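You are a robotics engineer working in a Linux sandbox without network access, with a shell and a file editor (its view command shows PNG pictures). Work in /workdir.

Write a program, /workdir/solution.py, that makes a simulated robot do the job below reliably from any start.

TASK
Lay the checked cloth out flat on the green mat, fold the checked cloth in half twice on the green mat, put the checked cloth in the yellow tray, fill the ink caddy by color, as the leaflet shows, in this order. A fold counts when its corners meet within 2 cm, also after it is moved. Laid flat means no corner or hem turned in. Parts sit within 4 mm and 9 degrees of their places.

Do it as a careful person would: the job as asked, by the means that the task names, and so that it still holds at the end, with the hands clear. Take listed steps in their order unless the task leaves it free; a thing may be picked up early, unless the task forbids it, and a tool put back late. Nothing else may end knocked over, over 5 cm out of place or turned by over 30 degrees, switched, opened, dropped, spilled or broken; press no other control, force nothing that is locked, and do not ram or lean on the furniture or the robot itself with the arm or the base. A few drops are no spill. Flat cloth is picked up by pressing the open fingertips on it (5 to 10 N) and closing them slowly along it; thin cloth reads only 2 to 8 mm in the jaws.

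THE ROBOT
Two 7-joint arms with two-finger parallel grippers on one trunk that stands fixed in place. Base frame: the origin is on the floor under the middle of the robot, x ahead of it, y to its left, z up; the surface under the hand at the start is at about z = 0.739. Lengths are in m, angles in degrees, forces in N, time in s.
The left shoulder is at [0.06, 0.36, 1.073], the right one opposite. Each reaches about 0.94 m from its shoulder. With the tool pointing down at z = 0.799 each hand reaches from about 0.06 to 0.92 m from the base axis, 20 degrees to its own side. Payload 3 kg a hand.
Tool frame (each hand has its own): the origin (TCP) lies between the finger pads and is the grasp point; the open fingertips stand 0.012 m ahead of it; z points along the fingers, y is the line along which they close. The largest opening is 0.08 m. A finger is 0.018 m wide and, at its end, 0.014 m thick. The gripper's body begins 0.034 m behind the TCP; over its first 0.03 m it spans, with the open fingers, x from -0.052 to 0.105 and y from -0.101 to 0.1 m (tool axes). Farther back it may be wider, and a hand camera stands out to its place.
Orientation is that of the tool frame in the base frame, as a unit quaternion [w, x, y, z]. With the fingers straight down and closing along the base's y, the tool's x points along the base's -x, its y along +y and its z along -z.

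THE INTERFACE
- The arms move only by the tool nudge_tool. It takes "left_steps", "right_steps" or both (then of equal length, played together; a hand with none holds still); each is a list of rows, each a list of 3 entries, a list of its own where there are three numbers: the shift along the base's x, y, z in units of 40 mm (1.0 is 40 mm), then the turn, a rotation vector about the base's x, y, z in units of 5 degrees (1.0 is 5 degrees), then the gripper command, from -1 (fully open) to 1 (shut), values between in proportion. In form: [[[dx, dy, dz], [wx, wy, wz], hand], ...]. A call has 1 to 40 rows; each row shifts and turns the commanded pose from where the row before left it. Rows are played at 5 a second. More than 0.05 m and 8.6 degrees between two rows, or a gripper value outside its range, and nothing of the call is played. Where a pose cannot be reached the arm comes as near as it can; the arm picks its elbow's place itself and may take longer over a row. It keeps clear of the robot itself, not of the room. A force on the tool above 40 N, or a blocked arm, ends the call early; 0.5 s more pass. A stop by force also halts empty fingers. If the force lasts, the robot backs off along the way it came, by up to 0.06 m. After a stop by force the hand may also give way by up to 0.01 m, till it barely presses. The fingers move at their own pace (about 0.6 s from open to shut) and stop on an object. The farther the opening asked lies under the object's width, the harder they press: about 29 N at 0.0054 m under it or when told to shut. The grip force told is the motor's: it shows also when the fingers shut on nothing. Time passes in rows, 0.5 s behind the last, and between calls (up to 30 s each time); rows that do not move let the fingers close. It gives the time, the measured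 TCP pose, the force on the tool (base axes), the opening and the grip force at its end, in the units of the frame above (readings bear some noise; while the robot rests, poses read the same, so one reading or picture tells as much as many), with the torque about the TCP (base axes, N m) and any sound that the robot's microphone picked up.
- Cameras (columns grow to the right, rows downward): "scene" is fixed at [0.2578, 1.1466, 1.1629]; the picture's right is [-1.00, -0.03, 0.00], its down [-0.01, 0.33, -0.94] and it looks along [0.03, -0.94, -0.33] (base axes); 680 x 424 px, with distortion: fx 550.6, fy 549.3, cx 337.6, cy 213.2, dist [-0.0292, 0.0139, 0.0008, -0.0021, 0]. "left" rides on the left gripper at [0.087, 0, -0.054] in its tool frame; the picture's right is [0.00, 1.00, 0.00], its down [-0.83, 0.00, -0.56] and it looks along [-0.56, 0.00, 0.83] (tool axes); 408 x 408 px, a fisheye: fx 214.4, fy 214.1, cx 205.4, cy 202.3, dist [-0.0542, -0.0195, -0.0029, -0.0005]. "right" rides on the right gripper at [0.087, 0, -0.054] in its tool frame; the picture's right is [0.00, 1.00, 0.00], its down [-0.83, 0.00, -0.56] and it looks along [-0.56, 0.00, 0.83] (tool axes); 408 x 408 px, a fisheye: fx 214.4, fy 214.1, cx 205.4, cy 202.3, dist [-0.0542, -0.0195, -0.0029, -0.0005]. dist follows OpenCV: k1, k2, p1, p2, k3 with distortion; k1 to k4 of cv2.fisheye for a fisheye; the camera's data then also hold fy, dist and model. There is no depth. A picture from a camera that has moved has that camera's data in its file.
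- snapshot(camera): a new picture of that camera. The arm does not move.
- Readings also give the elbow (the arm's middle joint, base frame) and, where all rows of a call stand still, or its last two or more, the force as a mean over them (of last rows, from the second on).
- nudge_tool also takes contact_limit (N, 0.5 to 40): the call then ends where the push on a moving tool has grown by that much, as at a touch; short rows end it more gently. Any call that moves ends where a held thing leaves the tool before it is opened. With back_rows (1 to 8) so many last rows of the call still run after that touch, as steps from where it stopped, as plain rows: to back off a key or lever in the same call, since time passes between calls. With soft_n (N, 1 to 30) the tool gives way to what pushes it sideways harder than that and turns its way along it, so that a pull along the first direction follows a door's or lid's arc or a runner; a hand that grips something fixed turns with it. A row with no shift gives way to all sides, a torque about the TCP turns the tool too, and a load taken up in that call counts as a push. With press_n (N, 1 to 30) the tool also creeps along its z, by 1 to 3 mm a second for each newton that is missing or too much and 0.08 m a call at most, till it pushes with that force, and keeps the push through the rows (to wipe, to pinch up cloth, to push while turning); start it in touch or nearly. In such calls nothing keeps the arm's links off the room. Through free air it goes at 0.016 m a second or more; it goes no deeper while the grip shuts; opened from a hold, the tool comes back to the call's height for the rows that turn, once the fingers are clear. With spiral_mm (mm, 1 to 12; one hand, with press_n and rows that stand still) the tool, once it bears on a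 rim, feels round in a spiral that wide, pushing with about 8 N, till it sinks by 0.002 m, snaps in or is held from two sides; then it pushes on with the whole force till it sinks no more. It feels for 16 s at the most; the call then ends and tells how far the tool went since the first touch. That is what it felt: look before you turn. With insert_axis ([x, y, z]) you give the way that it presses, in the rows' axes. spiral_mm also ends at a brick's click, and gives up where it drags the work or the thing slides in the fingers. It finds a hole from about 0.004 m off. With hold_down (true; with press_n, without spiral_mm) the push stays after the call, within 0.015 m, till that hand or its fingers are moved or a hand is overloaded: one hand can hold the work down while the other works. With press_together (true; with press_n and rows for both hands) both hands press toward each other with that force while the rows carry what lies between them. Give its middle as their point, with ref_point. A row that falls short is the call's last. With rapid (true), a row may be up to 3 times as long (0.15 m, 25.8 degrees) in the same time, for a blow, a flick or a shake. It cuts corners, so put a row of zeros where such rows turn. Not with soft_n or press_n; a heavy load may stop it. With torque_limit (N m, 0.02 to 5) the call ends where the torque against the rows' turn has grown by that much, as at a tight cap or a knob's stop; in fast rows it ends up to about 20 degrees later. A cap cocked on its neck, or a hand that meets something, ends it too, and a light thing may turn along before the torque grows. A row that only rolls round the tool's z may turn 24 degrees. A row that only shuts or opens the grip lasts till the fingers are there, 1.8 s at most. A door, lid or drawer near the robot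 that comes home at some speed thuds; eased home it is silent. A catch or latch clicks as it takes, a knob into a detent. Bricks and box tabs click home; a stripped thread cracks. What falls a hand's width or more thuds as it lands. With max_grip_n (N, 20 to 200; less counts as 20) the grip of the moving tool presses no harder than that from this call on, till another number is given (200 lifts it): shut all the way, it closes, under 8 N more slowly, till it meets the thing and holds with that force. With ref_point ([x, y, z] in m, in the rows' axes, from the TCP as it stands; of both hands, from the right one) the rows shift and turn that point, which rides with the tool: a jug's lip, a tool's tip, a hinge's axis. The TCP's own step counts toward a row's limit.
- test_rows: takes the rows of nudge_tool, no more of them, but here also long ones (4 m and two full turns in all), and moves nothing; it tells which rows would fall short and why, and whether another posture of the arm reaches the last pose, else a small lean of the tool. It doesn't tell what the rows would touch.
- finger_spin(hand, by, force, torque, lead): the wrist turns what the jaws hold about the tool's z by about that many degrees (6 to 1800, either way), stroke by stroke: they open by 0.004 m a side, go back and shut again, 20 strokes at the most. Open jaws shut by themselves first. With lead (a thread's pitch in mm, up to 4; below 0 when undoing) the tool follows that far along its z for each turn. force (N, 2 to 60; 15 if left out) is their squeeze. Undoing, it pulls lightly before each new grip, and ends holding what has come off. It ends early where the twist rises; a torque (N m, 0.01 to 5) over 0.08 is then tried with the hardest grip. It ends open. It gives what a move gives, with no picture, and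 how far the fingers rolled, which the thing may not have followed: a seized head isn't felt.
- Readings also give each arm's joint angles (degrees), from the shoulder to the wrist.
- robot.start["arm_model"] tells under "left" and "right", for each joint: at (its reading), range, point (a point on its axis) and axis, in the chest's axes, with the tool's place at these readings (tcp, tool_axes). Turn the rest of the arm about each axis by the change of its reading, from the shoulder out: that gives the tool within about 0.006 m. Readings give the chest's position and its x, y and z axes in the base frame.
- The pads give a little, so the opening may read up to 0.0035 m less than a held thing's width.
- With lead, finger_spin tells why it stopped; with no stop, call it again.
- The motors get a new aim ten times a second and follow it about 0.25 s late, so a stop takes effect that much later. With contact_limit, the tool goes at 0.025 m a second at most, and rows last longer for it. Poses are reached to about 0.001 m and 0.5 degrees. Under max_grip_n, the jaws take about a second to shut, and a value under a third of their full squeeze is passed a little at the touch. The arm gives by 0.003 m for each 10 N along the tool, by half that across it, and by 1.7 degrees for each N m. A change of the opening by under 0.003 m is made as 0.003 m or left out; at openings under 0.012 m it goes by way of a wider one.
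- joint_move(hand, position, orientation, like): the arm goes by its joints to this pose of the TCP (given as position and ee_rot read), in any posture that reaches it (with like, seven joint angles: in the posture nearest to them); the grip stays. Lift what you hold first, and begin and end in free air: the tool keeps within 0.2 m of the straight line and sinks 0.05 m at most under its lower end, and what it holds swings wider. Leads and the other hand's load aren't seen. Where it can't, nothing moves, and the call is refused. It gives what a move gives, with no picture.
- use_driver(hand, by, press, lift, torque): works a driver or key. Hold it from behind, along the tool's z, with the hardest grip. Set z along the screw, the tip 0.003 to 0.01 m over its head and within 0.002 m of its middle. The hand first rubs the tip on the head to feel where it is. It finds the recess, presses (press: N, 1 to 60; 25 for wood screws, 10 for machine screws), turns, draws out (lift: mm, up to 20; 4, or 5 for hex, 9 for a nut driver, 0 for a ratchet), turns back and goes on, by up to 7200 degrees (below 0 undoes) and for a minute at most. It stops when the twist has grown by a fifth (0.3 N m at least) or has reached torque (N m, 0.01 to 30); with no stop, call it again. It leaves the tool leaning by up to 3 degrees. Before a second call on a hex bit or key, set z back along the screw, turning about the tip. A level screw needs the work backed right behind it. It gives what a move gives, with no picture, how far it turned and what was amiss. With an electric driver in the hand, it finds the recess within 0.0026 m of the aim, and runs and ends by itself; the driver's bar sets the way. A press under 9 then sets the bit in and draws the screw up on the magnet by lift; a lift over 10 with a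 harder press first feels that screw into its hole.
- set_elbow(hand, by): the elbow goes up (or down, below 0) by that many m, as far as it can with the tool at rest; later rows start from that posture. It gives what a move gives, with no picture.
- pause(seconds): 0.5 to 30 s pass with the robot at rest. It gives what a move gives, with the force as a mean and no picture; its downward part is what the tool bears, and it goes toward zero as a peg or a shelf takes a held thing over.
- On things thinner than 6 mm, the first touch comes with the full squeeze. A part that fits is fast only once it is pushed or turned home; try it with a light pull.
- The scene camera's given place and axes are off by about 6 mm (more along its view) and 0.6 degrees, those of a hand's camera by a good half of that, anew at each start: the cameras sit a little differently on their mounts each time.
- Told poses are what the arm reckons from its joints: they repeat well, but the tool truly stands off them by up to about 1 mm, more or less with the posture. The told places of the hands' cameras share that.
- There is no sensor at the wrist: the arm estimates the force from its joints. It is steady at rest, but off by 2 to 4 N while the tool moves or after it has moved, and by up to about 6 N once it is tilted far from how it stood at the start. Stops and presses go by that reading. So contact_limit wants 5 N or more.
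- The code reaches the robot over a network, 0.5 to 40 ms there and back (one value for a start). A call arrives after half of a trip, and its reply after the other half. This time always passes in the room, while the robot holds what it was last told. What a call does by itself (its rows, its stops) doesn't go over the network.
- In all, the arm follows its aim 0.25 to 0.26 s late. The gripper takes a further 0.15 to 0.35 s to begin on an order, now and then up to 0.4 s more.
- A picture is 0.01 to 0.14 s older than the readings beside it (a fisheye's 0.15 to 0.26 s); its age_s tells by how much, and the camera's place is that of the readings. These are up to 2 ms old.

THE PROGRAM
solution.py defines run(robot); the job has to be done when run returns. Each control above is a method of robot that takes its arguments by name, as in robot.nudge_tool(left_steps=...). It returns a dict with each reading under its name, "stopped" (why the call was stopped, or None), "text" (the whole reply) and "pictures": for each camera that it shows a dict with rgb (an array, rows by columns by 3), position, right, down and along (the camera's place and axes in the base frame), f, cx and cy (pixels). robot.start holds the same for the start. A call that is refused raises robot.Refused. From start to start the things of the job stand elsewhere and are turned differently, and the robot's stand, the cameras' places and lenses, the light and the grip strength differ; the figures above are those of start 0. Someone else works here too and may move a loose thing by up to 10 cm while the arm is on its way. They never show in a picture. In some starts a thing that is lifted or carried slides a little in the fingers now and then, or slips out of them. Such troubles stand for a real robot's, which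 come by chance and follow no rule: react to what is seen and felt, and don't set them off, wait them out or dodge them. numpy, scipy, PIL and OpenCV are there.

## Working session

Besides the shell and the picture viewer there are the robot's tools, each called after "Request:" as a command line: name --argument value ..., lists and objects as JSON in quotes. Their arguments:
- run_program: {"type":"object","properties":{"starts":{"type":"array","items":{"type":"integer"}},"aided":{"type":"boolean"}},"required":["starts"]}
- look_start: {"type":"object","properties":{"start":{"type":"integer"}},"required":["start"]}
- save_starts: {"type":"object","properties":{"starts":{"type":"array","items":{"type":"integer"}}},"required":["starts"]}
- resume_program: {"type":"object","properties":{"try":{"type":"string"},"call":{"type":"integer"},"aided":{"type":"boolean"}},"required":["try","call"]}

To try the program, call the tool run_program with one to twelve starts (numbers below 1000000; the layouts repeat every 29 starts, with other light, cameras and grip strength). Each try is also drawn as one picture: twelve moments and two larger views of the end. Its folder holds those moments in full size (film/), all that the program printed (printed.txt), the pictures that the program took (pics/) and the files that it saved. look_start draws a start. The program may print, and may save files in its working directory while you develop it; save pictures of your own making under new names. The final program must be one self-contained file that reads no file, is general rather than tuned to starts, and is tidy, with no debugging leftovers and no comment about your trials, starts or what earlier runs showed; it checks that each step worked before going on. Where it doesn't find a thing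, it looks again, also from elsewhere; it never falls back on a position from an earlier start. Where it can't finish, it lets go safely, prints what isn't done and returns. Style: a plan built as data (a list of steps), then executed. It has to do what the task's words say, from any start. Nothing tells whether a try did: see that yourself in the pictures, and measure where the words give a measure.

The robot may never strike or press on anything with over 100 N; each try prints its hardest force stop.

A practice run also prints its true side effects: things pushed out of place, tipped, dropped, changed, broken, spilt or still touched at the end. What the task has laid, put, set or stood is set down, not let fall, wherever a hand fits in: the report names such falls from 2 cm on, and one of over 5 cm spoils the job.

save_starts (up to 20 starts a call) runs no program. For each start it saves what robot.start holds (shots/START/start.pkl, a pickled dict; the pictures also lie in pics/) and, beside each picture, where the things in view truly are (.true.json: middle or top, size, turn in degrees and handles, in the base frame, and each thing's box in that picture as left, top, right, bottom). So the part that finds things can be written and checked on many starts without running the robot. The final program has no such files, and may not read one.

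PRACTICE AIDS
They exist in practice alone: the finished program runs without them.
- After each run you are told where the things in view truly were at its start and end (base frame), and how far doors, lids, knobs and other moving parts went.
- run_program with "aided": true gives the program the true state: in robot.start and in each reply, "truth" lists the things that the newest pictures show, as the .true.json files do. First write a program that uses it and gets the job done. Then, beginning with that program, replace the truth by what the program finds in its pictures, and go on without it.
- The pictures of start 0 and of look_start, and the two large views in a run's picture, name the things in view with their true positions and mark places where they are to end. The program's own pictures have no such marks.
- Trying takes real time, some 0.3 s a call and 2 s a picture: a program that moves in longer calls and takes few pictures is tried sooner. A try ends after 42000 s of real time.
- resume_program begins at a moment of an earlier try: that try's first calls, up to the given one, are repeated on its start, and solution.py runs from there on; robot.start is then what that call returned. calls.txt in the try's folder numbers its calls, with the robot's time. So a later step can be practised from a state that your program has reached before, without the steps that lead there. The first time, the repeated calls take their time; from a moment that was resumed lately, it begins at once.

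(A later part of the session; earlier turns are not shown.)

```bash
cd /workdir && cat src/40_table.py src/50_sight.py
```

```text
# ---------------------------------------------------------------- colours

def greenness(rgb):
    red, green, blue = np.moveaxis(rgb, -1, 0)
    return np.where(green > 0.95 * blue, (green - red) / (green + red + 12), 0.0)


def redness(rgb):
    red, green, blue = np.moveaxis(rgb, -1, 0)
    return (red - green - np.maximum(green - blue, 0)) / (red + green + 12)


def yellowness(rgb):
    red, green, blue = np.moveaxis(rgb, -1, 0)
    return (np.minimum(red, green) - blue - 0.5 * np.abs(red - green)) / (green + blue + 12)


def blueness(rgb):
    red, green, blue = np.moveaxis(rgb, -1, 0)
    return np.where(blue > green, (blue - red) / (blue + red + 12), 0.0)


def without_cast(rgb, bare_table):
    """The colours rescaled so that the bare table, which covers much of the given mask, is grey."""
    samples = rgb[bare_table]
    if len(samples) < 30:
        return rgb
    paleness = samples.min(1)
    pale = samples[paleness >= np.percentile(paleness, 60)]
    unclipped = pale[pale.max(1) < 250]
    white = np.median(unclipped if len(unclipped) > 0.2 * len(pale) else pale, 0) + 1
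    return rgb * (white.mean() / white)


# ---------------------------------------------------------------- table and mat

MAT_SIZE = np.array([0.37, 0.41])
MAT_THICKNESS = 0.002
LEAFLET_SLOPE = 1.7


def rough_mat(pictures):
    """The mat's place from its green, or None where too little of it shows."""
    grid = Grid(Rect(np.array([0.62, 0.0]), np.array([1.0, 2.0]), 0.0), 0.005)
    green, other = np.zeros(grid.shape, bool), np.zeros(grid.shape, bool)
    for picture in pictures:
        rgb, seen = picture.colours(at(grid.xy, ROUGH_TABLE_Z))
        green |= seen & (greenness(rgb) > 0.15)
        other |= seen & ~grid.closed(redness(rgb) > 0.2, 0.02)
    patches = grid.patches(grid.opened(green, 0.01), 0.4 * MAT_SIZE.prod())
    if not patches:
        return None
    votes = cv2.GaussianBlur(np.where(patches[0], 1.0, -1.0 * other), (0, 0), 1.0)
    spots = Grid(Rect(np.zeros(2), MAT_SIZE, 0.0), 0.005).xy
    box = Rect.around(grid.xy[patches[0]]).seen_along(0)

    def placed(v):
        return Rect(box.centre + v[:2] / 100, MAT_SIZE, box.yaw + v[2])

    return placed(minimize(lambda v: -grid.read(votes, placed(v).world(spots)).mean(), np.zeros(3),
                           method="Nelder-Mead", options={"initial_simplex": np.vstack([np.zeros(3), np.eye(3)])}).x)


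def mat_edge_pixels(picture):
    """Where the mat's green meets the bare table, to a fraction of a pixel."""
    rgb = cv2.GaussianBlur(picture.rgb, (0, 0), 0.8)
    green = ndimage.binary_opening(greenness(rgb) > 0.13, iterations=2)
    spoilt = ndimage.binary_dilation((redness(rgb) > 0.2) | (picture.clear == 0), iterations=7)
    rim = np.argwhere(green & ~ndimage.binary_erosion(green) & ~spoilt)
    outward = -np.stack(np.gradient(ndimage.gaussian_filter(green * 1.0, 2.5)), -1)[tuple(rim.T)]
    outward /= np.maximum(np.linalg.norm(outward, axis=1, keepdims=True), 1e-9)
    steps = np.linspace(-3.5, 4.5, 17)
    profile = ndimage.map_coordinates(rgb[..., 0], (rim + steps[:, None, None] * outward).T, order=1)
    dark, light = profile[:, :1], profile[:, -1:]
    rise = np.clip((profile - dark) / np.maximum(light - dark, 1), 0, 1)
    edge = rim + outward * (steps[-1] + 0.25 - 0.5 * rise.sum(1, keepdims=True))
    return edge[light[:, 0] > 1.8 * dark[:, 0], ::-1]


class Table:
    """Knows where the mat lies and how high, and brings the hands and their cameras about over it."""

    def __init__(self, arms):
        self.arms = arms
        self.mat = self.edge = None
        self.mat_z = ROUGH_TABLE_Z + MAT_THICKNESS

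    @property
    def z(self):
        return self.mat_z - MAT_THICKNESS

    def shortfall(self, hand, spots, r):
        """How much reach the hand lacks to work at all the spots with this orientation."""
        poses = [on_tips(xy, self.mat_z + height, r) for xy in spots for height in (0.0, 0.1)]
        return max(0.018 - self.arms.reserve(hand, *poses), 0.0)

    def leaning(self, hand, spots, yaw, lean=0.0):
        """The orientation along yaw, as near to the given lean as lets the hand work at all the spots."""
        leans = sorted(range(-40, 23, 2), key=lambda other: abs(other - lean))
        return min((facing(yaw, other) for other in leans), key=lambda r: self.shortfall(hand, spots, r))

    def stance(self, spots, yaws, hands=HANDS):
        """The hand that suits work at the spots best, and its orientation at each: along one of the yaws or against it."""
        def strain(option):
            hand, rs = option
            twist = max(abs(self.arms.twist(hand, on_tips(xy, self.z, r))) for xy, r in zip(spots, rs))
            distance = np.linalg.norm(np.mean(spots, 0) - self.arms.shoulder[hand][:2])
            return (max(200 * self.shortfall(hand, [xy], r) + 8 * (1 + r.apply(UP)[2]) for xy, r in zip(spots, rs))
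                    + (twist / 150) ** 2 + abs(distance - 0.5))

        return min(((hand, [self.leaning(hand, [xy], yaw + flip) for xy in spots])
                    for hand, yaw, flip in product(hands, yaws, (0, 180))), key=strain)

    def rest_pose(self, hand, clear_of):
        """A place for an idle hand, up and well to its own side of the given point."""
        aside = np.clip(SIDE[hand] * clear_of[1] + 0.42, 0.30, 0.85)
        xy = np.array([0.38, SIDE[hand] * aside])
        return Pose(at(xy, self.z + 0.27), facing(self.arms.bearing(hand, xy)))

    def make_room(self, hand, xy):
        """Takes the other hand out of the way of work at xy, unless it holds something."""
        other = OTHER[hand]
        now, rest = self.arms.pose(other), self.rest_pose(other, xy)
        if self.arms.asked_opening[other] and SIDE[other] * (rest.p[1] - now.p[1]) > 0.07:
            self.travel({other: rest})

    def withdraw(self):
        self.travel({hand: self.rest_pose(hand, self.mat.centre) for hand in HANDS}, FULL_OPENING, clearance=0.15)

    def hands_clear(self):
        return all(self.arms.pose(hand).p[2] > self.z + 0.15 for hand in HANDS)

    def travel(self, goals, opening=None, clearance=0.11, speed=0.24):
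        """Takes hands to their goals, keeping that high over the table on the way."""
        def lifted(pose):
            return pose.raised(max(0.0, self.z + clearance - pose.p[2]))

        arms = self.arms
        if any(arms.pose(hand).p[2] < self.z + clearance - 0.01 for hand in goals):
            arms.move({hand: lifted(arms.pose(hand)) for hand in goals}, speed, within=0.01)
        for hand, goal in goals.items():
            if arms.asked_opening[hand] and arms.is_wound_up(hand, self.way_to(hand, lifted(goal))):
                self.unwind(hand)
            for pose in self.way_to(hand, lifted(goal))[:-1]:
                arms.move({hand: pose}, speed, within=0.02)
        arms.move({hand: lifted(pose) for hand, pose in goals.items()}, speed, opening, within=0.008)
        if any(pose.p[2] < self.z + clearance for pose in goals.values()):
            arms.move(goals, min(speed, 0.15))

    def unwind(self, hand):
        ahead = Pose(at(self.arms.shoulder[hand][:2] + [0.44, 0.0], self.z + 0.3), facing(0))
        self.make_room(hand, ahead.p)
        self.arms.glide({hand: Pose(ahead.p, self.arms.pose(hand).r)})
        self.arms.unwind(hand, ahead)

    def way_to(self, hand, goal):
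        """The poses that lead to the goal. Where the straight way leaves the arm's reach, the hand turns at an easy distance."""
        arms, start = self.arms, self.arms.pose(hand)
        if arms.reserve(hand, *(arms.between(hand, start, goal, share) for share in np.linspace(0.1, 0.9, 9))) >= 0:
            return [goal]
        easy = arms.shoulder[hand][:2] + 0.55 * heading(arms.bearing(hand, (start.p + goal.p) / 2))
        return [Pose(at(easy, max(start.p[2], goal.p[2])), r) for r in (start.r, goal.r)] + [goal]

    def short_of_leaflet(self, pose):
        """The pose, drawn back as far as it takes to keep the gripper off the leaflet, which leans behind the mat."""
        corners = pose.p + pose.r.apply(BODY_CORNERS)
        x, y = self.mat.local(corners).T
        excess = (x - MAT_SIZE[0] / 2 - (corners[:, 2] - self.z) / LEAFLET_SLOPE).max() + 0.02
        return pose.shifted(at(self.mat.axes[0], 0) * -excess) if excess > 0 and y.min() < 0.19 else pose

    def look_from(self, hand, pose):
        pose = self.arms.within_reach(hand, self.short_of_leaflet(pose))
        self.make_room(hand, pose.p)
        self.travel({hand: pose}, FULL_OPENING if self.arms.asked_opening[hand] else 0.0)
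        return self.arms.picture(hand)

    def look_at(self, hand, xy, height, yaw=None, lean=-12.0):
        """A picture of the spot xy from about that height."""
        yaw = self.arms.bearing(hand, xy) if yaw is None else yaw
        eye = at(xy - heading(yaw) * 0.05 * height, self.z + height)
        poses = [Pose(eye - r.apply(CAMERA), r) for r in (facing(yaw, lean + more) for more in (0, 7, 14))]
        return self.look_from(hand, max(poses, key=lambda pose: min(self.arms.reserve(hand, pose), 0.02)))

    def nearer_hand(self, xy):
        return min(HANDS, key=lambda hand: abs(np.linalg.norm(xy - self.arms.shoulder[hand][:2]) - 0.45))

    def find_mat(self):
        arms = self.arms
        pictures = [arms.picture(hand) for hand in HANDS]
        for aside in (0.22, 0.6, None):
            self.mat = rough_mat(pictures)
            if self.mat is not None:
                return
            if aside is not None:
                self.travel({h: Pose(np.array([0.45, aside * SIDE[h], 1.15]), facing(0)) for h in HANDS})
                pictures += [arms.picture(hand) for hand in HANDS]
        raise Trouble("the green mat is not to be seen")

    def survey(self):
        """Finds the mat, feels its height, and learns from its edges how the cameras sit on the hands."""
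        self.find_mat()
        feeler = self.nearer_hand(self.mat.centre)
        views = {}
        for hand in (OTHER[feeler], feeler):
            bearing = self.arms.bearing(hand, self.mat.centre)
            views[hand] = [self.look_at(hand, self.mat.centre, height, bearing + swing * SIDE[hand], lean)
                           for height, swing, lean in ((0.24, 50, -20), (0.32, 0, -10), (0.18, -30, 5),
                                                       (0.22, -100, -15))]
        self.fit_cameras(views, height_felt=False)
        self.feel_mat(feeler, views[feeler])
        self.fit_cameras(views, height_felt=True)
        self.find_edge()

    def find_edge(self):
        """Finds how far before the mat's middle the table ends."""
        spot = self.mat.world([-MAT_SIZE[0] / 2, 0.0])
        band = Grid(Rect(spot - self.mat.axes[0] * 0.045, np.array([0.08, 0.36]), self.mat.yaw), 0.001)
        rgb, seen = plan_view([self.look_at(self.nearer_hand(spot), spot, 0.22, self.mat.yaw)], band, self.z)
        rise = np.percentile(np.gradient(rgb.min(-1), axis=0) * seen, 65, axis=1)
        self.edge = self.mat.local(band.xy[ndimage.gaussian_filter1d(rise, 1.0).argmax(), 0])[0]

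    def feel_mat(self, hand, pictures):
        grid = Grid(self.mat, 0.005)
        rgb, _ = plan_view(pictures, grid, self.mat_z)
        room = ndimage.distance_transform_edt(np.pad(grid.closed(greenness(rgb) > 0.12, 0.005), 1))[1:-1, 1:-1]
        spot = grid.world(np.unravel_index(room.argmax(), room.shape))
        pose = Pose(at(spot, self.mat_z + FINGERTIP), facing(self.arms.pose(hand).yaw))
        self.travel({hand: pose.raised(0.018)}, opening=0.02)
        if not self.arms.touch_down(hand, pose.raised(-0.02)):
            raise Trouble("the mat is not where it was seen")
        self.mat_z = self.arms.pose(hand).p[2] - FINGERTIP
        self.arms.lift([hand], 0.1)

    def fit_cameras(self, views, height_felt):
        edges = {hand: [mat_edge_pixels(picture) for picture in views[hand]] for hand in HANDS}

        def unpack(v):
            mat = Rect(self.mat.centre + v[:2] * 0.01, MAT_SIZE + v[4] * 0.001, self.mat.yaw + v[2])
            z = self.mat_z + (0.0 if height_felt else v[3] * 0.01)
            return mat, z, dict(zip(HANDS, v[5:].reshape(2, 6) * MOUNT_SPREAD))

        def misses(v):
            mat, z, mounts = unpack(v)
            out = []
            for hand in HANDS:
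                for picture, pixels in zip(views[hand], edges[hand]):
                    picture.remount(mounts[hand])
                    points = picture.on_level(pixels, z)
                    pixel_size = ((points - picture.eye) ** 2).sum(1) / (picture.eye[2] - z) / picture.focal[0]
                    out.append(mat.inset(points) / pixel_size)
            return np.concatenate(out)

        v = np.zeros(17)
        for gate, scale in ((15.0, 2.0), (2.0, 0.4)):
            near = np.abs(misses(v)) < gate
            if near.sum() < 600:
                raise Trouble("the mat's edges are not to be made out")
            v = least_squares(lambda v: np.r_[misses(v)[near], 0.3 * v], v, loss="soft_l1", f_scale=scale).x
        self.mat, self.mat_z, self.arms.mount = unpack(v)


# ---------------------------------------------------------------- seeing the cloth and the tray

CLOTH_SIDE = 0.302
CLOTH_THICKNESS = 0.0011
CHECK_PERIOD = CLOTH_SIDE / 12
TRAY_SIDE = 0.195
TRAY_RIM = 0.028
TRAY_FLOOR = 0.004


def table_view(table, pictures, z, cell):
    """The mat and the table to its left in the plan view, in true colours: grid, colours and what is in view."""
    mat = table.mat
    grid = Grid(Rect(mat.world([0.125, 0.22]), np.array([0.65, 0.96]), mat.yaw), cell)
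    rgb, seen = plan_view(pictures, grid, z)
    return grid, without_cast(rgb, seen & (mat.inset(grid.xy) < -0.01)), seen


def tray_in(table, picture):
    """The tray's rim, fitted to those of its edges that nothing covers; None where too little of it shows."""
    grid, rgb, seen = table_view(table, [picture], table.z + TRAY_RIM, 0.002)
    patches = grid.patches(grid.opened(grid.closed(seen & (yellowness(rgb) > 0.1), 0.004), 0.004), 0.3 * TRAY_SIDE ** 2)
    if not patches:
        return None
    outline = grid.outline(patches[0])
    covered = grid.grown(~seen, 0.006) | grid.grown(grid.opened(redness(rgb) > 0.2, 0.002), 0.022)
    edges = outline[grid.read(covered, outline) < 0.5]
    box = Rect.around(outline)

    def placed(v):
        return Rect(box.centre + v[:2] / 1000, np.full(2, TRAY_SIDE), box.yaw + v[2])

    def misses(v):
        return 1000 * np.r_[placed(v).inset(edges), np.minimum(placed(v).inset(outline), 0)]

    tray = placed(least_squares(misses, np.zeros(3), loss="soft_l1").x)
    return tray if np.sum(np.abs(tray.inset(edges)) < 0.005) * grid.cell > 1.5 * TRAY_SIDE else None


class Sight:
    """The cloth as the pictures show it in the plan view."""

    def __init__(self, table, pictures, height=0.002):
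        grid, rgb, seen = table_view(table, pictures, table.mat_z + height, 0.0015)
        self.grid = grid
        yellow = grid.opened(seen & (yellowness(rgb) > 0.1), 0.006)
        laundry = grid.opened(seen & (blueness(rgb) > 0.1) & (table.mat.inset(grid.xy) < -0.005), 0.004)
        laundry = ndimage.binary_fill_holes(laundry)
        self.red = red = np.where(seen, redness(rgb), 0.0)
        checks = grid.opened(red > 0.2, 0.002)
        checked = grid.closed((red > 0.07) & grid.grown(checks, 0.012), 0.014)
        inset = table.mat.inset(grid.xy)
        mask = seen & (greenness(rgb) < 0.1) & (checked | (inset > 0.005)) & ~yellow & ~laundry
        patches = grid.patches(grid.opened(mask, 0.003) & grid.grown(checks, 0.03), 0.003)
        if not patches:
            raise Trouble("the cloth is not to be seen")
        self.mask = ndimage.binary_fill_holes(patches[0])
        self.area = grid.area(self.mask)
        self.middle = grid.xy[self.mask].mean(0)
        self.outline = grid.outline(self.mask)
        self.edges = self.outline[grid.read(grid.grown(seen, -0.005), self.outline) > 0.5]
        self.at_laundry = self.outline[grid.read(grid.grown(laundry, 0.01), self.outline) > 0.5]
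        self.rect = Rect.along(self.outline).seen_along(table.mat.yaw)

    def extent(self, frame, aside):
        """Where the cloth begins and ends along the frame's first axis, that far aside of it."""
        local = frame.local(self.outline)
        band = local[np.abs(local[:, 1] - aside) < 0.012, 0]
        if not (np.any(band < 0) and np.any(band > 0)):
            raise Trouble("the cloth does not lie as it should")
        return np.median(band[band < 0]), np.median(band[band > 0])

    def halfway(self, frame, aside):
        """The place along the frame's first axis that has as many checks before it as behind it."""
        begin, end = self.extent(frame, aside)
        band = Grid(Rect(frame.world([(begin + end) / 2, aside]), np.array([end - begin - 0.004, CHECK_PERIOD]),
                         frame.yaw), 0.001)
        stripes = self.grid.read(self.red, band.xy).mean(1)
        along = frame.local(band.xy[:, 0])[:, 0]
        wave = (stripes - ndimage.gaussian_filter1d(stripes, 20)) * np.exp(-2j * np.pi * along / CHECK_PERIOD)
        phase = np.unwrap(np.angle(ndimage.gaussian_filter1d(wave, 14, mode="constant")))
        count = along / CHECK_PERIOD + phase / (2 * np.pi)
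        stripe_edge = np.round(count[0] + count[-1] - 0.5) / 2 + 0.25
        return np.interp(stripe_edge, count, along)

    def corners(self):
        """The outline's outermost points towards the corners of its rectangle."""
        outward = np.sign(self.rect.local(self.rect.corners()))
        return self.outline[(self.rect.local(self.outline) @ outward.T).argmax(0)]

    def inward(self, tip):
        """The direction that leads into the cloth from a point of its outline."""
        xy = self.grid.xy[self.mask]
        return unit(xy[np.linalg.norm(xy - tip, axis=1) < 0.045].mean(0) - tip)

    def far_hem(self):
        """A frame between the two far corners, its first axis pointing away from the cloth."""
        left, right = self.corners()[[0, 3]]
        return Rect((left + right) / 2, self.rect.size, angle_of(left - right) - 90)

    def corner_gaps(self):
        """How far the cloth stays from each corner of its rectangle."""
        return cKDTree(self.outline).query(self.rect.corners())[0]

    def follow(self, frame, outline):
        """Where a frame has gone, judged by a part of the outline that was seen with it before."""
        local, edges = frame.local(outline), cKDTree(self.edges)

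        def moved(v):
            return Rect(frame.centre + v[:2] / 1000, frame.size, frame.yaw + v[2] / 2)

        def misses(v):
            return np.r_[edges.query(moved(v).world(local))[0] * 1000, 0.1 * v]

        v = np.zeros(3)
        for scale in (6.0, 1.5):
            v = least_squares(misses, v, loss="cauchy", f_scale=scale).x
        return moved(v)
```

```bash
cd /workdir && cat tools/build.sh exp/dev.py exp/devh.py exp/e47.py exp/e71.py exp/e61.py; cat tools/fs.sh tools/lg.sh; ls runs | tail -30
```

```text
#!/bin/bash
# build.sh [extra files appended]
cd /workdir; cat src/*.py "$@" > solution.py; cat src/*.py > tools/sol.py
if [ $# -gt 0 ]; then echo 'run = quiet(run)' >> solution.py; fi
python3 -m py_compile solution.py
# ---- development hooks
import pickle, os, time, sys, traceback
_T0 = time.time(); _N = [0]; TRUTH = {}
np.set_printoptions(precision=4, suppress=True, linewidth=200)
def log(*a):
    with open('log.txt', 'a') as f: print(*a, file=f)
_picture = Arms.picture
def _pic(self, hand):
    o = self.robot.snapshot(camera=hand)
    for t in o.get('truth') or []: TRUTH.setdefault(t['name'], {}).update(t)
    p = Picture(o["pictures"][hand], self.pose(hand), self.opening(hand), self.mount[hand])
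    names = [f.name for f in traceback.extract_stack()[:-1] if f.filename == __file__ or 'solution' in f.filename]
    names = [n for n in names if n not in ('run', 'look_at', 'look_from', '<listcomp>', '<lambda>', '_w')]
    _N[0] += 1; p.number = _N[0]
    pickle.dump(dict(o, tool=(p.tool.p, p.tool.r.as_quat()), opening=p.opening, mount=self.mount[hand], clock=self.state['clock'], table=getattr(self, 'tab', None) and self.tab.mat and (self.tab.mat.centre, self.tab.mat.size, self.tab.mat.yaw, self.tab.mat_z)),
                open('snap%03d_%s_%s.pkl' % (_N[0], hand[0], '.'.join(names[-2:])), 'wb'))
    return p
Arms.picture = _pic
_play = Arms.play
def _pl(self, tracks, **k):
    s = _play(self, tracks, **k)
    extra = [l for l in self.state['text'].split('\n') if not l.startswith(('stops so far', 'left_', 'right_', 'chest', 'clock', 'left joints', 'right joints'))]
    with open('moves.txt', 'a') as f:
        print('%.1f' % self.state['clock'], '%.0f' % (time.time() - _T0), '.'.join(x.name for x in traceback.extract_stack()[-5:-1]), k, *[(h, len(t), t[-1][0].p, self.pose(h).p, '%.1f' % self.pose(h).gap(t[-1][0])[1], self.opening(h), self.state[h + '_gripper_force'], self.state[h + '_contact_force'], self.state[h + '_joint angles']) for h, t in tracks.items()], extra, file=f)
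    if extra and 'as much as was asked' not in extra[0] and not ('press_n' in k and 'left the tool' in extra[0]): log('   !! %.1f' % self.state['clock'], '.'.join(x.name for x in traceback.extract_stack()[-4:-1]), ' | '.join(extra)[:110])
    return s
Arms.play = _pl
_tinit = Table.__init__
def _ti(self, arms): _tinit(self, arms); arms.tab = self
Table.__init__ = _ti
_survey = Table.survey
def _sv(self):
    key = '/workdir/exp/cal_%s.pkl' % os.getcwd().split('start')[-1]
    if self.arms.robot.start.get('clock', 1) > 0:
        c, s, y, self.mat_z, self.arms.mount = pickle.load(open(key, 'rb')); self.mat = Rect(c, s, y); self.edge = -0.2045
        self.arms.asked_opening = {h: self.arms.opening(h) if self.arms.state[h + '_gripper_force'] < 2 else 0 for h in HANDS}
        return
    _survey(self)
    pickle.dump((self.mat.centre, self.mat.size, self.mat.yaw, self.mat_z, self.arms.mount), open(key, 'wb'))
    log('survey', self.mat, '%.4f' % self.mat_z, self.arms.mount, TRUTH.get('green mat'))
Table.survey = _sv
def true_cloth():
    return np.array(TRUTH['checked cloth']['own_corners']) if 'checked cloth' in TRUTH else None
def mm(v): return str((np.asarray(v) * 1000).round().astype(int).tolist()).replace(' ', '')
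def variant():
    k = int(open('/workdir/exp/k').read()); open('/workdir/exp/k', 'w').write(str(k + 1)); return k
def scene(a, tag='', focus=None, zoom=70, quietly=False):
    o = a.robot.snapshot(camera='scene')
    for t in o.get('truth') or []: TRUTH.setdefault(t['name'], {}).update(t)
    _N[0] += 1
    c = TRUTH.get('checked cloth')
    if focus is None and c: focus = np.array(c['centre']) + [0, 0, 0.02]
    pickle.dump(dict(o, focus=focus, zoom=zoom), open('snap%03d_s_%s.pkl' % (_N[0], tag), 'wb'))
    if c and tag and not quietly: log('  #%d %s' % (_N[0], tag), (true_cloth() * 1000).round().astype(int).tolist(), 'top', c['top_z'], 'open', c['lies_open'])
    return true_cloth()
def quiet(f):
    def _w(robot):
        try: f(robot)
        except Exception as e:
            open('crash.txt', 'w').write(traceback.format_exc()); print('CRASH', repr(e), [(x.name, x.lineno) for x in traceback.extract_tb(e.__traceback__)[-4:]])
    return _w
def fold_report():
    c = true_cloth() * 1000
    m, t = TRUTH['green mat'], TRUTH.get('yellow tray')
    ref = t if t and np.linalg.norm(c.mean(0)[:2] / 1000 - (t.get('centre') or t['top'])[:2]) < 0.14 else m
    c = np.c_[Rect(np.zeros(2), 0, wrap(ref['yaw'], 90)).local(c), c[:, 2]]
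    D = np.linalg.norm(c[:, None] - c, axis=-1); P = np.linalg.norm((c[:, None] - c)[..., :2], axis=-1)
    if D.max() < 90: return 'ALL4 %.0f ' % D.max() + mm((c[[2, 3, 0]] - c[1]) / 1000) + ' x%.0f' % c[0, 0]
    for pairs in (((0, 1), (3, 2)), ((0, 3), (1, 2))):
        if max(D[p] for p in pairs) < 90: return 'HALF ' + mm([(c[i] - c[j]) / 1000 for i, j in pairs])
    return 'sides ' + str([int(D[i, i - 1]) for i in range(4)])
def watch(cls, name, pic=True):
    f = getattr(cls, name)
    def _w(self, *a, **k):
        try: return f(self, *a, **k)
        finally:
            ar = self.arms
            aided = 'truth' in ar.robot.start
            if aided: scene(ar, name, quietly=True)
            log('%.0f' % ar.state['clock'], 'c%d' % _CALLS[0], '#%d' % _N[0], name, *[round(ar.opening(h) * 1000, 1) for h in HANDS if 0 < ar.opening(h) < 0.012], *([fold_report(), 'top %.0f' % (1000 * (TRUTH['checked cloth']['top_z'] - ar.tab.mat_z)), TRUTH['checked cloth']['lies_open']] if aided else []))
    setattr(cls, name, _w)
_CALLS = [0]
_ainit = Arms.__init__
class _Counted:
    def __init__(s, r): s._r = r
    def __getattr__(s, n):
        v = getattr(s._r, n)
        if n in ('start', 'Refused'): return v
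        _CALLS[0] += 1; return v
def _ai(self, robot): _ainit(self, _Counted(robot))
Arms.__init__ = _ai
_sinit = Sight.__init__
def _si(self, table, pictures, *a, **k):
    _sinit(self, table, pictures, *a, **k); r = self.rect
    log('   sight', [p.number for p in pictures], 'at', mm(table.mat.local(r.centre)), 'size', mm(r.size), 'yaw %.1f' % (r.yaw - table.mat.yaw), 'area %.2f' % (self.area / CLOTH_SIDE ** 2), 'gaps', mm(self.corner_gaps()))
Sight.__init__ = _si
_follow = Sight.follow
def _fo(self, frame, outline):
    m = _follow(self, frame, outline); log('   follow', mm(frame.local(m.world([0.15, 0])) - [0.15, 0]), '%.1f' % (m.yaw - frame.yaw)); return m
Sight.follow = _fo
WATCH = ('pinch', 'unpleat', 'pat', 'slide', 'let_go')
for _n in WATCH: watch(Fingers, _n)
watch(Fingers, 'take_overhang')
START = int(os.getcwd().split('start')[-1])
def closeup(t, xy, yaw, hand=None, h=0.022):
    a = t.arms; r = facing(yaw, 22)
    pose = on_tips(np.asarray(xy)[:2] + 0.005 * heading(yaw), t.mat_z + h, r)
    hand = hand or max(HANDS, key=lambda k: min(a.reserve(k, pose), 0.05) + 0.001 * SIDE[k])
    if a.reserve(hand, pose) < 0.01: return
    t.make_room(hand, xy); t.travel({hand: pose}, FULL_OPENING); a.picture(hand)
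def loc(t):
    c=true_cloth();return mm(np.c_[t.mat.local(c),c[:,2]-t.mat_z])
def hrep(t,tag):
    scene(t.arms,tag,zoom=130,quietly=True);log('%.0f'%t.arms.state['clock'],'c%d'%_CALLS[0],'#%d'%_N[0],tag,loc(t),TRUTH['checked cloth']['lies_open'])
_print=print
def print(*a,**k):
    if 'file' in k: return _print(*a,**k)
    log('>>',*a)
    if not a[0].startswith('Done'): _print(*a)
for _n in ('fold_again','stow'): watch(Cloth,_n)
def hwatch(cls,name):
    f=getattr(cls,name)
    def _w(self,*a,**k):
        r=None
        try:
            r=f(self,*a,**k);return r
        finally: hrep(self.table,name+' '+' '.join('%s%.1f'%(h[0],1000*self.arms.opening(h)) for h in HANDS if self.arms.opening(h)<0.02)+(' -> %.3f'%r if r else ''))
    setattr(cls,name,_w)
for _n in ('take_tip','trail','stretch','spread'): hwatch(Spreader,_n)
for _n in ('pull_taut','square_up'): hwatch(Cloth,_n)
_mp=make_plan
def make_plan(r):
    p=_mp(r)[:2]
    for s in p: s.attempts=1
    return p
#!/bin/bash
cd /workdir; for d in runs/$1*; do echo "${d#runs/}: $(grep -E "pat HALF|fold_again|stow|>> (Tr|Not)" $d/log.txt | grep -v '!!' | head -${2:-8} | sed -E 's/^[0-9]+ c[0-9]+ #[0-9]+ //; s/ALL4 //; s/ 0\.[0-9]+$//;s/pat HALF/H/;s/fold_again/Q/;s/stow/T/;s/ x[0-9-]+//;s/\],\[/ /g;s/\[\[/(/;s/\]\]/)/' | cut -c1-70 | paste -sd'|')"; done
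#!/bin/bash
cd /workdir; for d in runs/$1*; do echo == $d; grep -v ^survey $d/log.txt | grep -E "${2:-.}" | cut -c1-170; done
133_start271
134_start260
134_start261
134_start262
134_start263
134_start264
134_start266
134_start268
134_start269
134_start270
134_start272
134_start273
134_start274
135_start269
136_start275
136_start277
136_start278
136_start279
136_start280
136_start282
136_start283
136_start284
136_start286
136_start287
136_start300
136_start314
137_start254
138_start254
139_start254
140_start254
```

```bash
cd /workdir && ls runs | grep -E "start(4|15|20|33|44|49|62|73|78|91|102|107)$" | tr '\n' ' '; echo; tools/lg.sh 097 | grep -v sight | head -60; tools/lg.sh 106 | head -60; cat tools/sn.py
```

```text
023_start20 036_start15 036_start20 036_start4 062_start20 094_start15 094_start20 094_start4 095_start4 096_start15 096_start4 097_start15 097_start20 097_start4 098_start15 099_start4 103_start4 106_start4 107_start4 108_start4 109_start4 118_start4 120_start15 120_start20 120_start33 120_start4 120_start44 120_start49 
== runs/097_start15
   grip right [-139,431] inward -82 0
70 c40 #13 pinch 2.6 sides [38, 179, 146, 115] top 55 0.27
78 c44 #15 hang [[-191,250,402],[-106,211,169],[-92,314,104],[-196,295,241]] 0.15
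84 c46 #16 laid1 [[-80,-148,10],[-11,85,3],[37,197,15],[-161,40,5]] 0.53
   grip left [44,191] inward -93 0
108 c57 #18 pinch 2.2 2.7 sides [201, 248, 89, 242] top 42 0.5
112 c61 #20 hang [[-46,-115,262],[67,85,118],[6,215,270],[-45,37,127]] 0.27
   span 0.267 0.299 True [[0.8, -3.9, 0.8], [-1.1, 6.2, 0.4]] [0.0022, 0.0029]
114 c63 #21 stretched [[-49,-127,259],[52,81,125],[4,233,271],[-40,47,151]] 0.26
122 c66 #22 laid2 [[-180,-130,2],[-8,71,34],[-154,227,10],[-94,51,2]] 0.52
124 c69 #23 let_go 2.2 sides [196, 262, 211, 183] top 38 0.55
   grip right [8,57] inward 171 0
144 c80 #25 pinch 2.2 2.2 sides [197, 241, 193, 193] top 39 0.5
148 c84 #27 hang [[-201,-131,137],[-132,-32,315],[-136,168,309],[-175,115,137]] 0.22
   span 0.183 0.188 True [[0.3, -2.7, -0.4], [0.2, 4.5, 0.7]] [0.0021, 0.0021]
149 c86 #28 stretched [[-181,-133,134],[-132,-33,314],[-136,170,309],[-175,115,137]] 0.22
156 c89 #29 laid3 [[-111,-164,15],[104,-55,14],[105,136,8],[-110,84,18]] 0.79
162 c94 #30 unpleat 2.1 sides [252, 235, 232, 257] top 29 0.82
168 c99 #31 unpleat sides [253, 260, 259, 256] top 18 0.9
168 c100 #32 end [[-113,-159,15],[139,-92,12],[152,167,12],[-93,93,18]] 0.9
== runs/097_start20
   grip right [-79,408] inward -93 0
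63 c38 #13 pinch 3.3 HALF [[26,42,0],[42,79,0]] top 49 0.22
71 c42 #15 hang [[-58,295,350],[19,357,213],[-29,330,164],[-116,295,310]] 0.12
77 c44 #16 laid1 [[-67,-47,2],[29,97,11],[-61,103,2],[-126,-14,3]] 0.37
   grip left [-34,119] inward -94 -40
101 c56 #18 pinch 3.6 2.6 HALF [[59,-36,-1],[58,6,0]] top 39 0.32
   !! 105.7 draw.move.glide stopped in row 1 (left hand): the force on the tool passed its limit at 60 N (the readings are from after the 
== runs/097_start4
   grip left [-124,444] inward -92 0
68 c40 #13 pinch 3.4 sides [55, 195, 162, 87] top 62 0.27
75 c44 #15 hang [[-147,-126,367],[-121,-107,166],[-13,-40,175],[-112,-54,372]] 0.19
81 c46 #16 laid1 [[-135,324,19],[-107,50,3],[15,166,1],[-47,266,2]] 0.46
   grip right [-107,50] inward 62 0
104 c56 #18 pinch 3.4 2.4 sides [109, 251, 148, 118] top 55 0.48
108 c60 #20 hang [[-88,165,251],[-3,-64,264],[46,-2,86],[22,209,226]] 0.32
   span 0.204 0.214 True [[2.0, -5.0, -0.4], [-0.3, 5.5, -1.3]] [0.0034, 0.0024]
110 c62 #21 stretched [[-95,175,263],[-4,-69,262],[60,2,88],[27,214,226]] 0.36
117 c65 #22 laid2 [[-189,185,1],[-162,-65,1],[58,-24,10],[-86,218,22]] 0.67
120 c68 #23 let_go 2.4 sides [155, 229, 223, 282] top 41 0.73
   grip left [58,-24] inward 170 0
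144 c79 #25 pinch 2.4 2.4 sides [225, 226, 189, 243] top 44 0.69
149 c83 #27 hang [[-188,-91,96],[-145,-46,297],[-152,154,315],[-177,171,87]] 0.19
   span 0.177 0.188 True [[1.4, -2.3, 0.4], [0.0, 3.3, -0.8]] [0.0024, 0.0024]
150 c85 #28 stretched [[-179,-89,95],[-144,-52,298],[-152,160,316],[-179,169,89]] 0.19
157 c88 #29 laid3 [[-141,-139,12],[101,-81,1],[88,124,10],[-154,134,20]] 0.84
162 c93 #30 unpleat 2.4 sides [274, 247, 254, 285] top 36 0.89
168 c98 #31 unpleat sides [275, 287, 287, 283] top 20 0.95
168 c99 #32 end [[-141,-138,12],[146,-119,4],[133,168,6],[-148,137,20]] 0.95
== runs/106_start4
168 c1 #1 begin [275, 287, 287, 283] [411, 389] top 20 0.95
   sight [2, 3] at [-1,17] size [291,292] yaw 2.1 area 0.94 gaps [5,15,1,4]
199 c20 #4 slide 11.8 sides [274, 285, 287, 284] top 20 0.95
199 c21 #5 squared [274, 285, 287, 284] [410, 389] top 20 0.95
   sight [6, 7] at [11,29] size [291,295] yaw 0.8 area 0.94 gaps [2,18,2,4]
224 c36 #8   pulled [288, 292, 290, 288] [429, 390] top 20 0.97
    None [[-1.6, 1.1, 8.8], [2.1, 1.7, 8.4]]
225 c38 #9 str02 [282, 292, 288, 286] [422, 389] top 20 0.96
   sight [10, 11] at [14,33] size [293,298] yaw 0.2 area 0.96 gaps [1,19,4,5]
251 c53 #12   pulled [301, 301, 293, 295] [408, 434] top 9 1.0
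    None [[3.4, -0.3, 7.2], [-3.6, 1.6, 7.6]]
252 c55 #13 str13 [286, 289, 289, 285] [401, 411] top 16 0.94
   sight [14, 15] at [20,29] size [289,291] yaw 1.9 area 0.93 gaps [10,3,5,2]
281 c70 #16   pulled [291, 287, 289, 305] [410, 419] top 10 0.95
    None [[-5.6, 0.8, 8.7], [4.3, -0.3, 8.6]]
282 c72 #17 str01 [285, 287, 292, 295] [407, 412] top 16 0.94
   sight [18, 19] at [19,31] size [291,289] yaw 1.7 area 0.95 gaps [3,3,2,1]
   !! 300.3 travel.move.glide left hand out of reach, approached as far as the arm can: row 24 (row 24: the arm would meet the other arm; sh
   !! 301.2 travel.move.glide left hand out of reach, approached as far as the arm can: row 1 (row 1: the arm would meet the other arm; shor
   !! 301.9 travel.move.glide left hand out of reach, approached as far as the arm can: row 1 (row 1: the arm would meet the other arm; shor
>> CRASH Trouble('a hand cannot reach its goal') [('run', 2123), ('stretch', 2111), ('travel', 567), ('move', 390)]
import sys
from common import *
# usage: sn.py [-s size] [-c cols] run[,n,n-m..] ...
args=sys.argv[1:];size=300;cols=4
while args[0].startswith('-'):
    if args[0]=='-s': size=int(args[1])
    if args[0]=='-c': cols=int(args[1])
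    args=args[2:]
ims=[]
for run in args:
  run,*sel=run.split(',')
  S=set()
  for s in sel:
    a,*b=s.split('-');S|=set(range(int(a),int(b[0] if b else a)+1))
  for n,o in snaps(run):
    if S and int(n.split('_')[0]) not in S: continue
    im=pic(o)['rgb']
    if im.shape[1]>500:
        c=o.get('focus')
        if c is None: im=im[80:340,130:390]
        else:
            u,v=project(pic(o),c).astype(int);r=o.get('zoom',110);u=np.clip(u,r,680-r);v=np.clip(v,r,424-r);im=im[v-r:v+r,u-r:u+r]
    else: im=im[::-1,::-1]
    ims.append(lab(cv2.resize(im,(size,size),interpolation=cv2.INTER_AREA if im.shape[0]>size else cv2.INTER_CUBIC),n[:size//10]))
save('a',grid(ims,cols))
```

```bash
cd /workdir && tools/lg.sh 107 | head -30; tools/lg.sh 108 | head -30;  tools/lg.sh 109 | head -30; tools/lg.sh 118 | head -30; tools/lg.sh 103 | head -30; cd tools && python3 sn.py -s 400 -c 4 106_start4,1,2,5,6,13,14,17,18
```

```text
== runs/107_start4
251 c1 #1 begin [301, 301, 293, 295] [408, 434] top 9 1.0
282 c2 #2 held [301, 301, 293, 295] [408, 434] top 9 1.0
283 c4 #3 free [286, 288, 289, 286] [401, 411] top 16 0.93
303 c5 #4 later [286, 288, 289, 286] [401, 411] top 16 0.93
== runs/108_start4
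252 c2 #1 free [286, 289, 289, 285] [401, 411] top 16 0.94
   sight [2, 3] at [20,29] size [289,290] yaw 1.9 area 0.93 gaps [9,3,5,2]
276 c18 #4 slide 11.8 sides [287, 287, 289, 286] top 16 0.94
276 c19 #5 squared [287, 287, 289, 286] [403, 410] top 16 0.94
   sight [6, 7] at [17,32] size [287,292] yaw 2.6 area 0.93 gaps [8,2,5,1]
   sight [8] at [16,29] size [284,284] yaw 1.6 area 0.74 gaps [5,9,78,66]
   sight [9] at [19,9] size [288,232] yaw 0.3 area 0.70 gaps [49,46,2,4]
309 c38 #10 pinch 2.2 1.9 sides [287, 261, 290, 233] top 49 0.81
311 c40 #11 draw sides [287, 188, 290, 154] top 109
313 c42 #12 draw HALF [[-23,-5,-5],[-34,-31,-28]] top 186
321 c46 #13 let_go HALF [[-11,-14,-8],[20,-10,-7]] top 23 0.49
340 c53 #14 pat HALF [[-12,-14,-8],[21,-11,-7]] top 14 0.5
   sight [15, 16] at [-61,33] size [150,289] yaw 2.5 area 0.48 gaps [10,3,6,0]
   hold left -90 0 0.09 -26
   sight [17, 18] at [-61,33] size [150,289] yaw 2.1 area 0.48 gaps [9,2,6,1]
366 c69 #19 slide HALF [[3,9,-24],[-9,-20,-7]] top 15 0.49
   sight [20] at [-60,96] size [250,150] yaw 1.4 area 0.41 gaps [2,7,2,9]
   follow [2,4] 1.6
388 c83 #21 take_overhang 3.6 HALF [[-24,7,-23],[-9,-20,-6]] top 45 0.48
   tilt 30
400 c88 #23 fold_again ALL4 36 [[-16,15,3],[-23,-5,0],[1,7,24]] x680 top 27 0.26
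   sight [24] at [-1,98] size [154,149] yaw 2.8 area 0.26 gaps [4,3,4,3]
   hold left -90 0 0.00 20
   sight [27] at [-1,97] size [154,149] yaw 2.9 area 0.26 gaps [4,3,4,3]
429 c105 #28 slide ALL4 40 [[18,0,11],[13,19,4],[-1,-5,33]] x375 top 25 0.26
   sight [29] at [-120,3] size [149,149] yaw 44.7 area 0.24 gaps [4,40,2,2]
   follow [3,4] 1.4
455 c120 #30 take_overhang 3.6 ALL4 69 [[16,0,-26],[-2,19,-57],[1,-9,6]] x385 top 48 0.26
   tilt 30
== runs/109_start4
252 c2 #1 free [286, 288, 287, 285] [401, 410] top 16 0.93
   sight [2, 3] at [22,26] size [288,292] yaw 2.0 area 0.94 gaps [9,2,4,1]
   !! 350.4 _w.run.pat stopped in row 19 (right hand): the force on the tool passed its limit at 42 N (the readings are from after th
442 c57 #4 patted [288, 288, 289, 286] [403, 411] top 16 0.94
   sight [5, 6] at [24,27] size [287,293] yaw 1.6 area 0.94 gaps [9,3,5,1]
   !! 457.3 _w.run.pat stopped in row 32 (right hand): the force on the tool passed its limit at 40 N (the readings are from after th
628 c110 #7 patted [287, 290, 289, 289] [405, 412] top 16 0.95
   sight [8, 9] at [29,29] size [292,290] yaw 2.2 area 0.94 gaps [10,2,4,1]
== runs/118_start4
251 c1 #1 begin [[-128,-124,7],[173,-119,1],[151,174,6],[-145,178,5]] 1.0
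251 c2 #2 begin [301, 301, 293, 295] [408, 434] top 9 1.0
   sight [3, 4] at [25,25] size [289,291] yaw 2.5 area 0.94 gaps [7,3,4,1]
280 c17 #5 pinch 2.4 sides [263, 293, 291, 261] top 34 0.88
301 c24 #8 rib [[-130,-116,8],[162,-116,6],[148,173,5],[-132,161,12]] 0.94
flip 0.07708514462434368
323 c33 #9 pinch 2.2 sides [280, 278, 291, 281] top 24 0.92
330 c40 #12 rib [[-132,-114,13],[157,-118,6],[148,172,5],[-136,160,12]] 0.93
330 c41 #13 ribbed [274, 288, 290, 284] [400, 404] top 16 0.93
   sight [14, 15] at [14,32] size [293,287] yaw 0.6 area 0.93 gaps [10,10,3,1]
   sight [16, 17] at [14,33] size [294,288] yaw 0.7 area 0.93 gaps [9,11,3,2]
   sight [18] at [12,26] size [288,287] yaw 0.4 area 0.74 gaps [5,16,77,64]
   sight [19] at [13,15] size [286,236] yaw -2.9 area 0.70 gaps [57,47,1,5]
367 c63 #20 pinch 1.9 1.9 sides [285, 250, 289, 249] top 34 0.83
379 c69 #21 let_go HALF [[-12,-7,-7],[-8,-1,-5]] top 29 0.48
397 c76 #22 pat HALF [[-13,-7,-7],[-5,-1,-5]] top 26 0.5
   hold left -90 0 0.09 -26
   sight [23, 24] at [-63,25] size [149,285] yaw -2.3 area 0.47 gaps [9,7,2,2]
419 c88 #25 slide HALF [[6,11,-23],[-2,6,-5]] top 26 0.49
   sight [26] at [-62,95] size [247,148] yaw 2.2 area 0.41 gaps [5,8,4,7]
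   follow [2,4] 1.7
441 c102 #27 take_overhang 3.6 HALF [[-12,22,-20],[-2,5,-5]] top 40 0.47
   tilt 30
454 c107 #29 fold_again ALL4 36 [[-27,7,5],[-32,13,0],[-2,17,19]] x680 top 51 0.26
   hold left -90 0 0.00 20
   sight [32] at [-2,98] size [154,155] yaw 2.9 area 0.27 gaps [6,1,5,2]
484 c122 #33 slide ALL4 36 [[17,11,17],[25,9,14],[7,-13,33]] x382 top 45 0.27
   sight [34] at [-122,3] size [148,154] yaw 42.1 area 0.24 gaps [9,43,2,1]
   follow [-2,1] -0.2
== runs/103_start4
   sight [1, 2] at [-2,19] size [291,292] yaw 2.3 area 0.94 gaps [3,16,2,5]
199 c19 #3 slide 11.8 sides [274, 285, 288, 285] top 20 0.95
199 c20 #4 squared [[-133,-125,12],[152,-115,4],[151,173,6],[-133,149,20]] 0.95
   sight [5, 6] at [11,27] size [290,295] yaw 0.2 area 0.94 gaps [2,18,1,4]
   sight [7] at [8,20] size [285,301] yaw -1.2 area 0.76 gaps [2,28,78,56]
   sight [8] at [7,10] size [287,245] yaw -0.5 area 0.72 gaps [58,50,0,0]
231 c39 #9 pinch 2.2 1.9 sides [275, 257, 287, 233] top 51 0.82
243 c45 #10 let_go HALF [[-13,-30,-7],[23,-30,-6]] top 24 0.49
261 c52 #11 pat HALF [[-11,-29,-6],[23,-30,-5]] top 15 0.5
   hold left -90 0 0.09 -26
   sight [12, 13] at [-60,33] size [147,294] yaw -1.6 area 0.48 gaps [16,6,5,8]
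284 c64 #14 slide HALF [[-14,8,-30],[-27,-26,-5]] top 15 0.5
   sight [15] at [-57,96] size [257,148] yaw 2.1 area 0.42 gaps [7,6,4,16]
   follow [2,6] 2.4
305 c78 #16 take_overhang 3.6 HALF [[-32,10,-8],[-28,-25,-5]] top 38 0.49
   tilt 30
318 c83 #18 fold_again ALL4 42 [[10,20,4],[-16,-7,0],[17,10,20]] x683 top 25 0.25
   hold left -90 0 0.00 20
   sight [21] at [-5,96] size [150,149] yaw 4.1 area 0.25 gaps [2,2,1,9]
348 c98 #22 slide ALL4 45 [[5,-23,3],[9,16,-3],[-7,-19,20]] x371 top 24 0.27
   sight [23] at [-121,-2] size [147,149] yaw 44.0 area 0.23 gaps [1,40,1,4]
   follow [2,-3] 0.2
368 c112 #24 take_overhang 3.4 ALL4 77 [[7,-25,-9],[-4,12,-51],[-1,-27,16]] x386 top 51 0.25
   tilt 30
368 c114 #26 stow 3.4 ALL4 77 [[7,-25,-9],[-4,12,-51],[-1,-27,16]] x386 top 51 0.25
>> CRASH Trouble('the fingers did not catch all layers of the cloth') [('stow', 1161), ('_t', 2064), ('_w', 2022), ('take_overhang', 941)]
```

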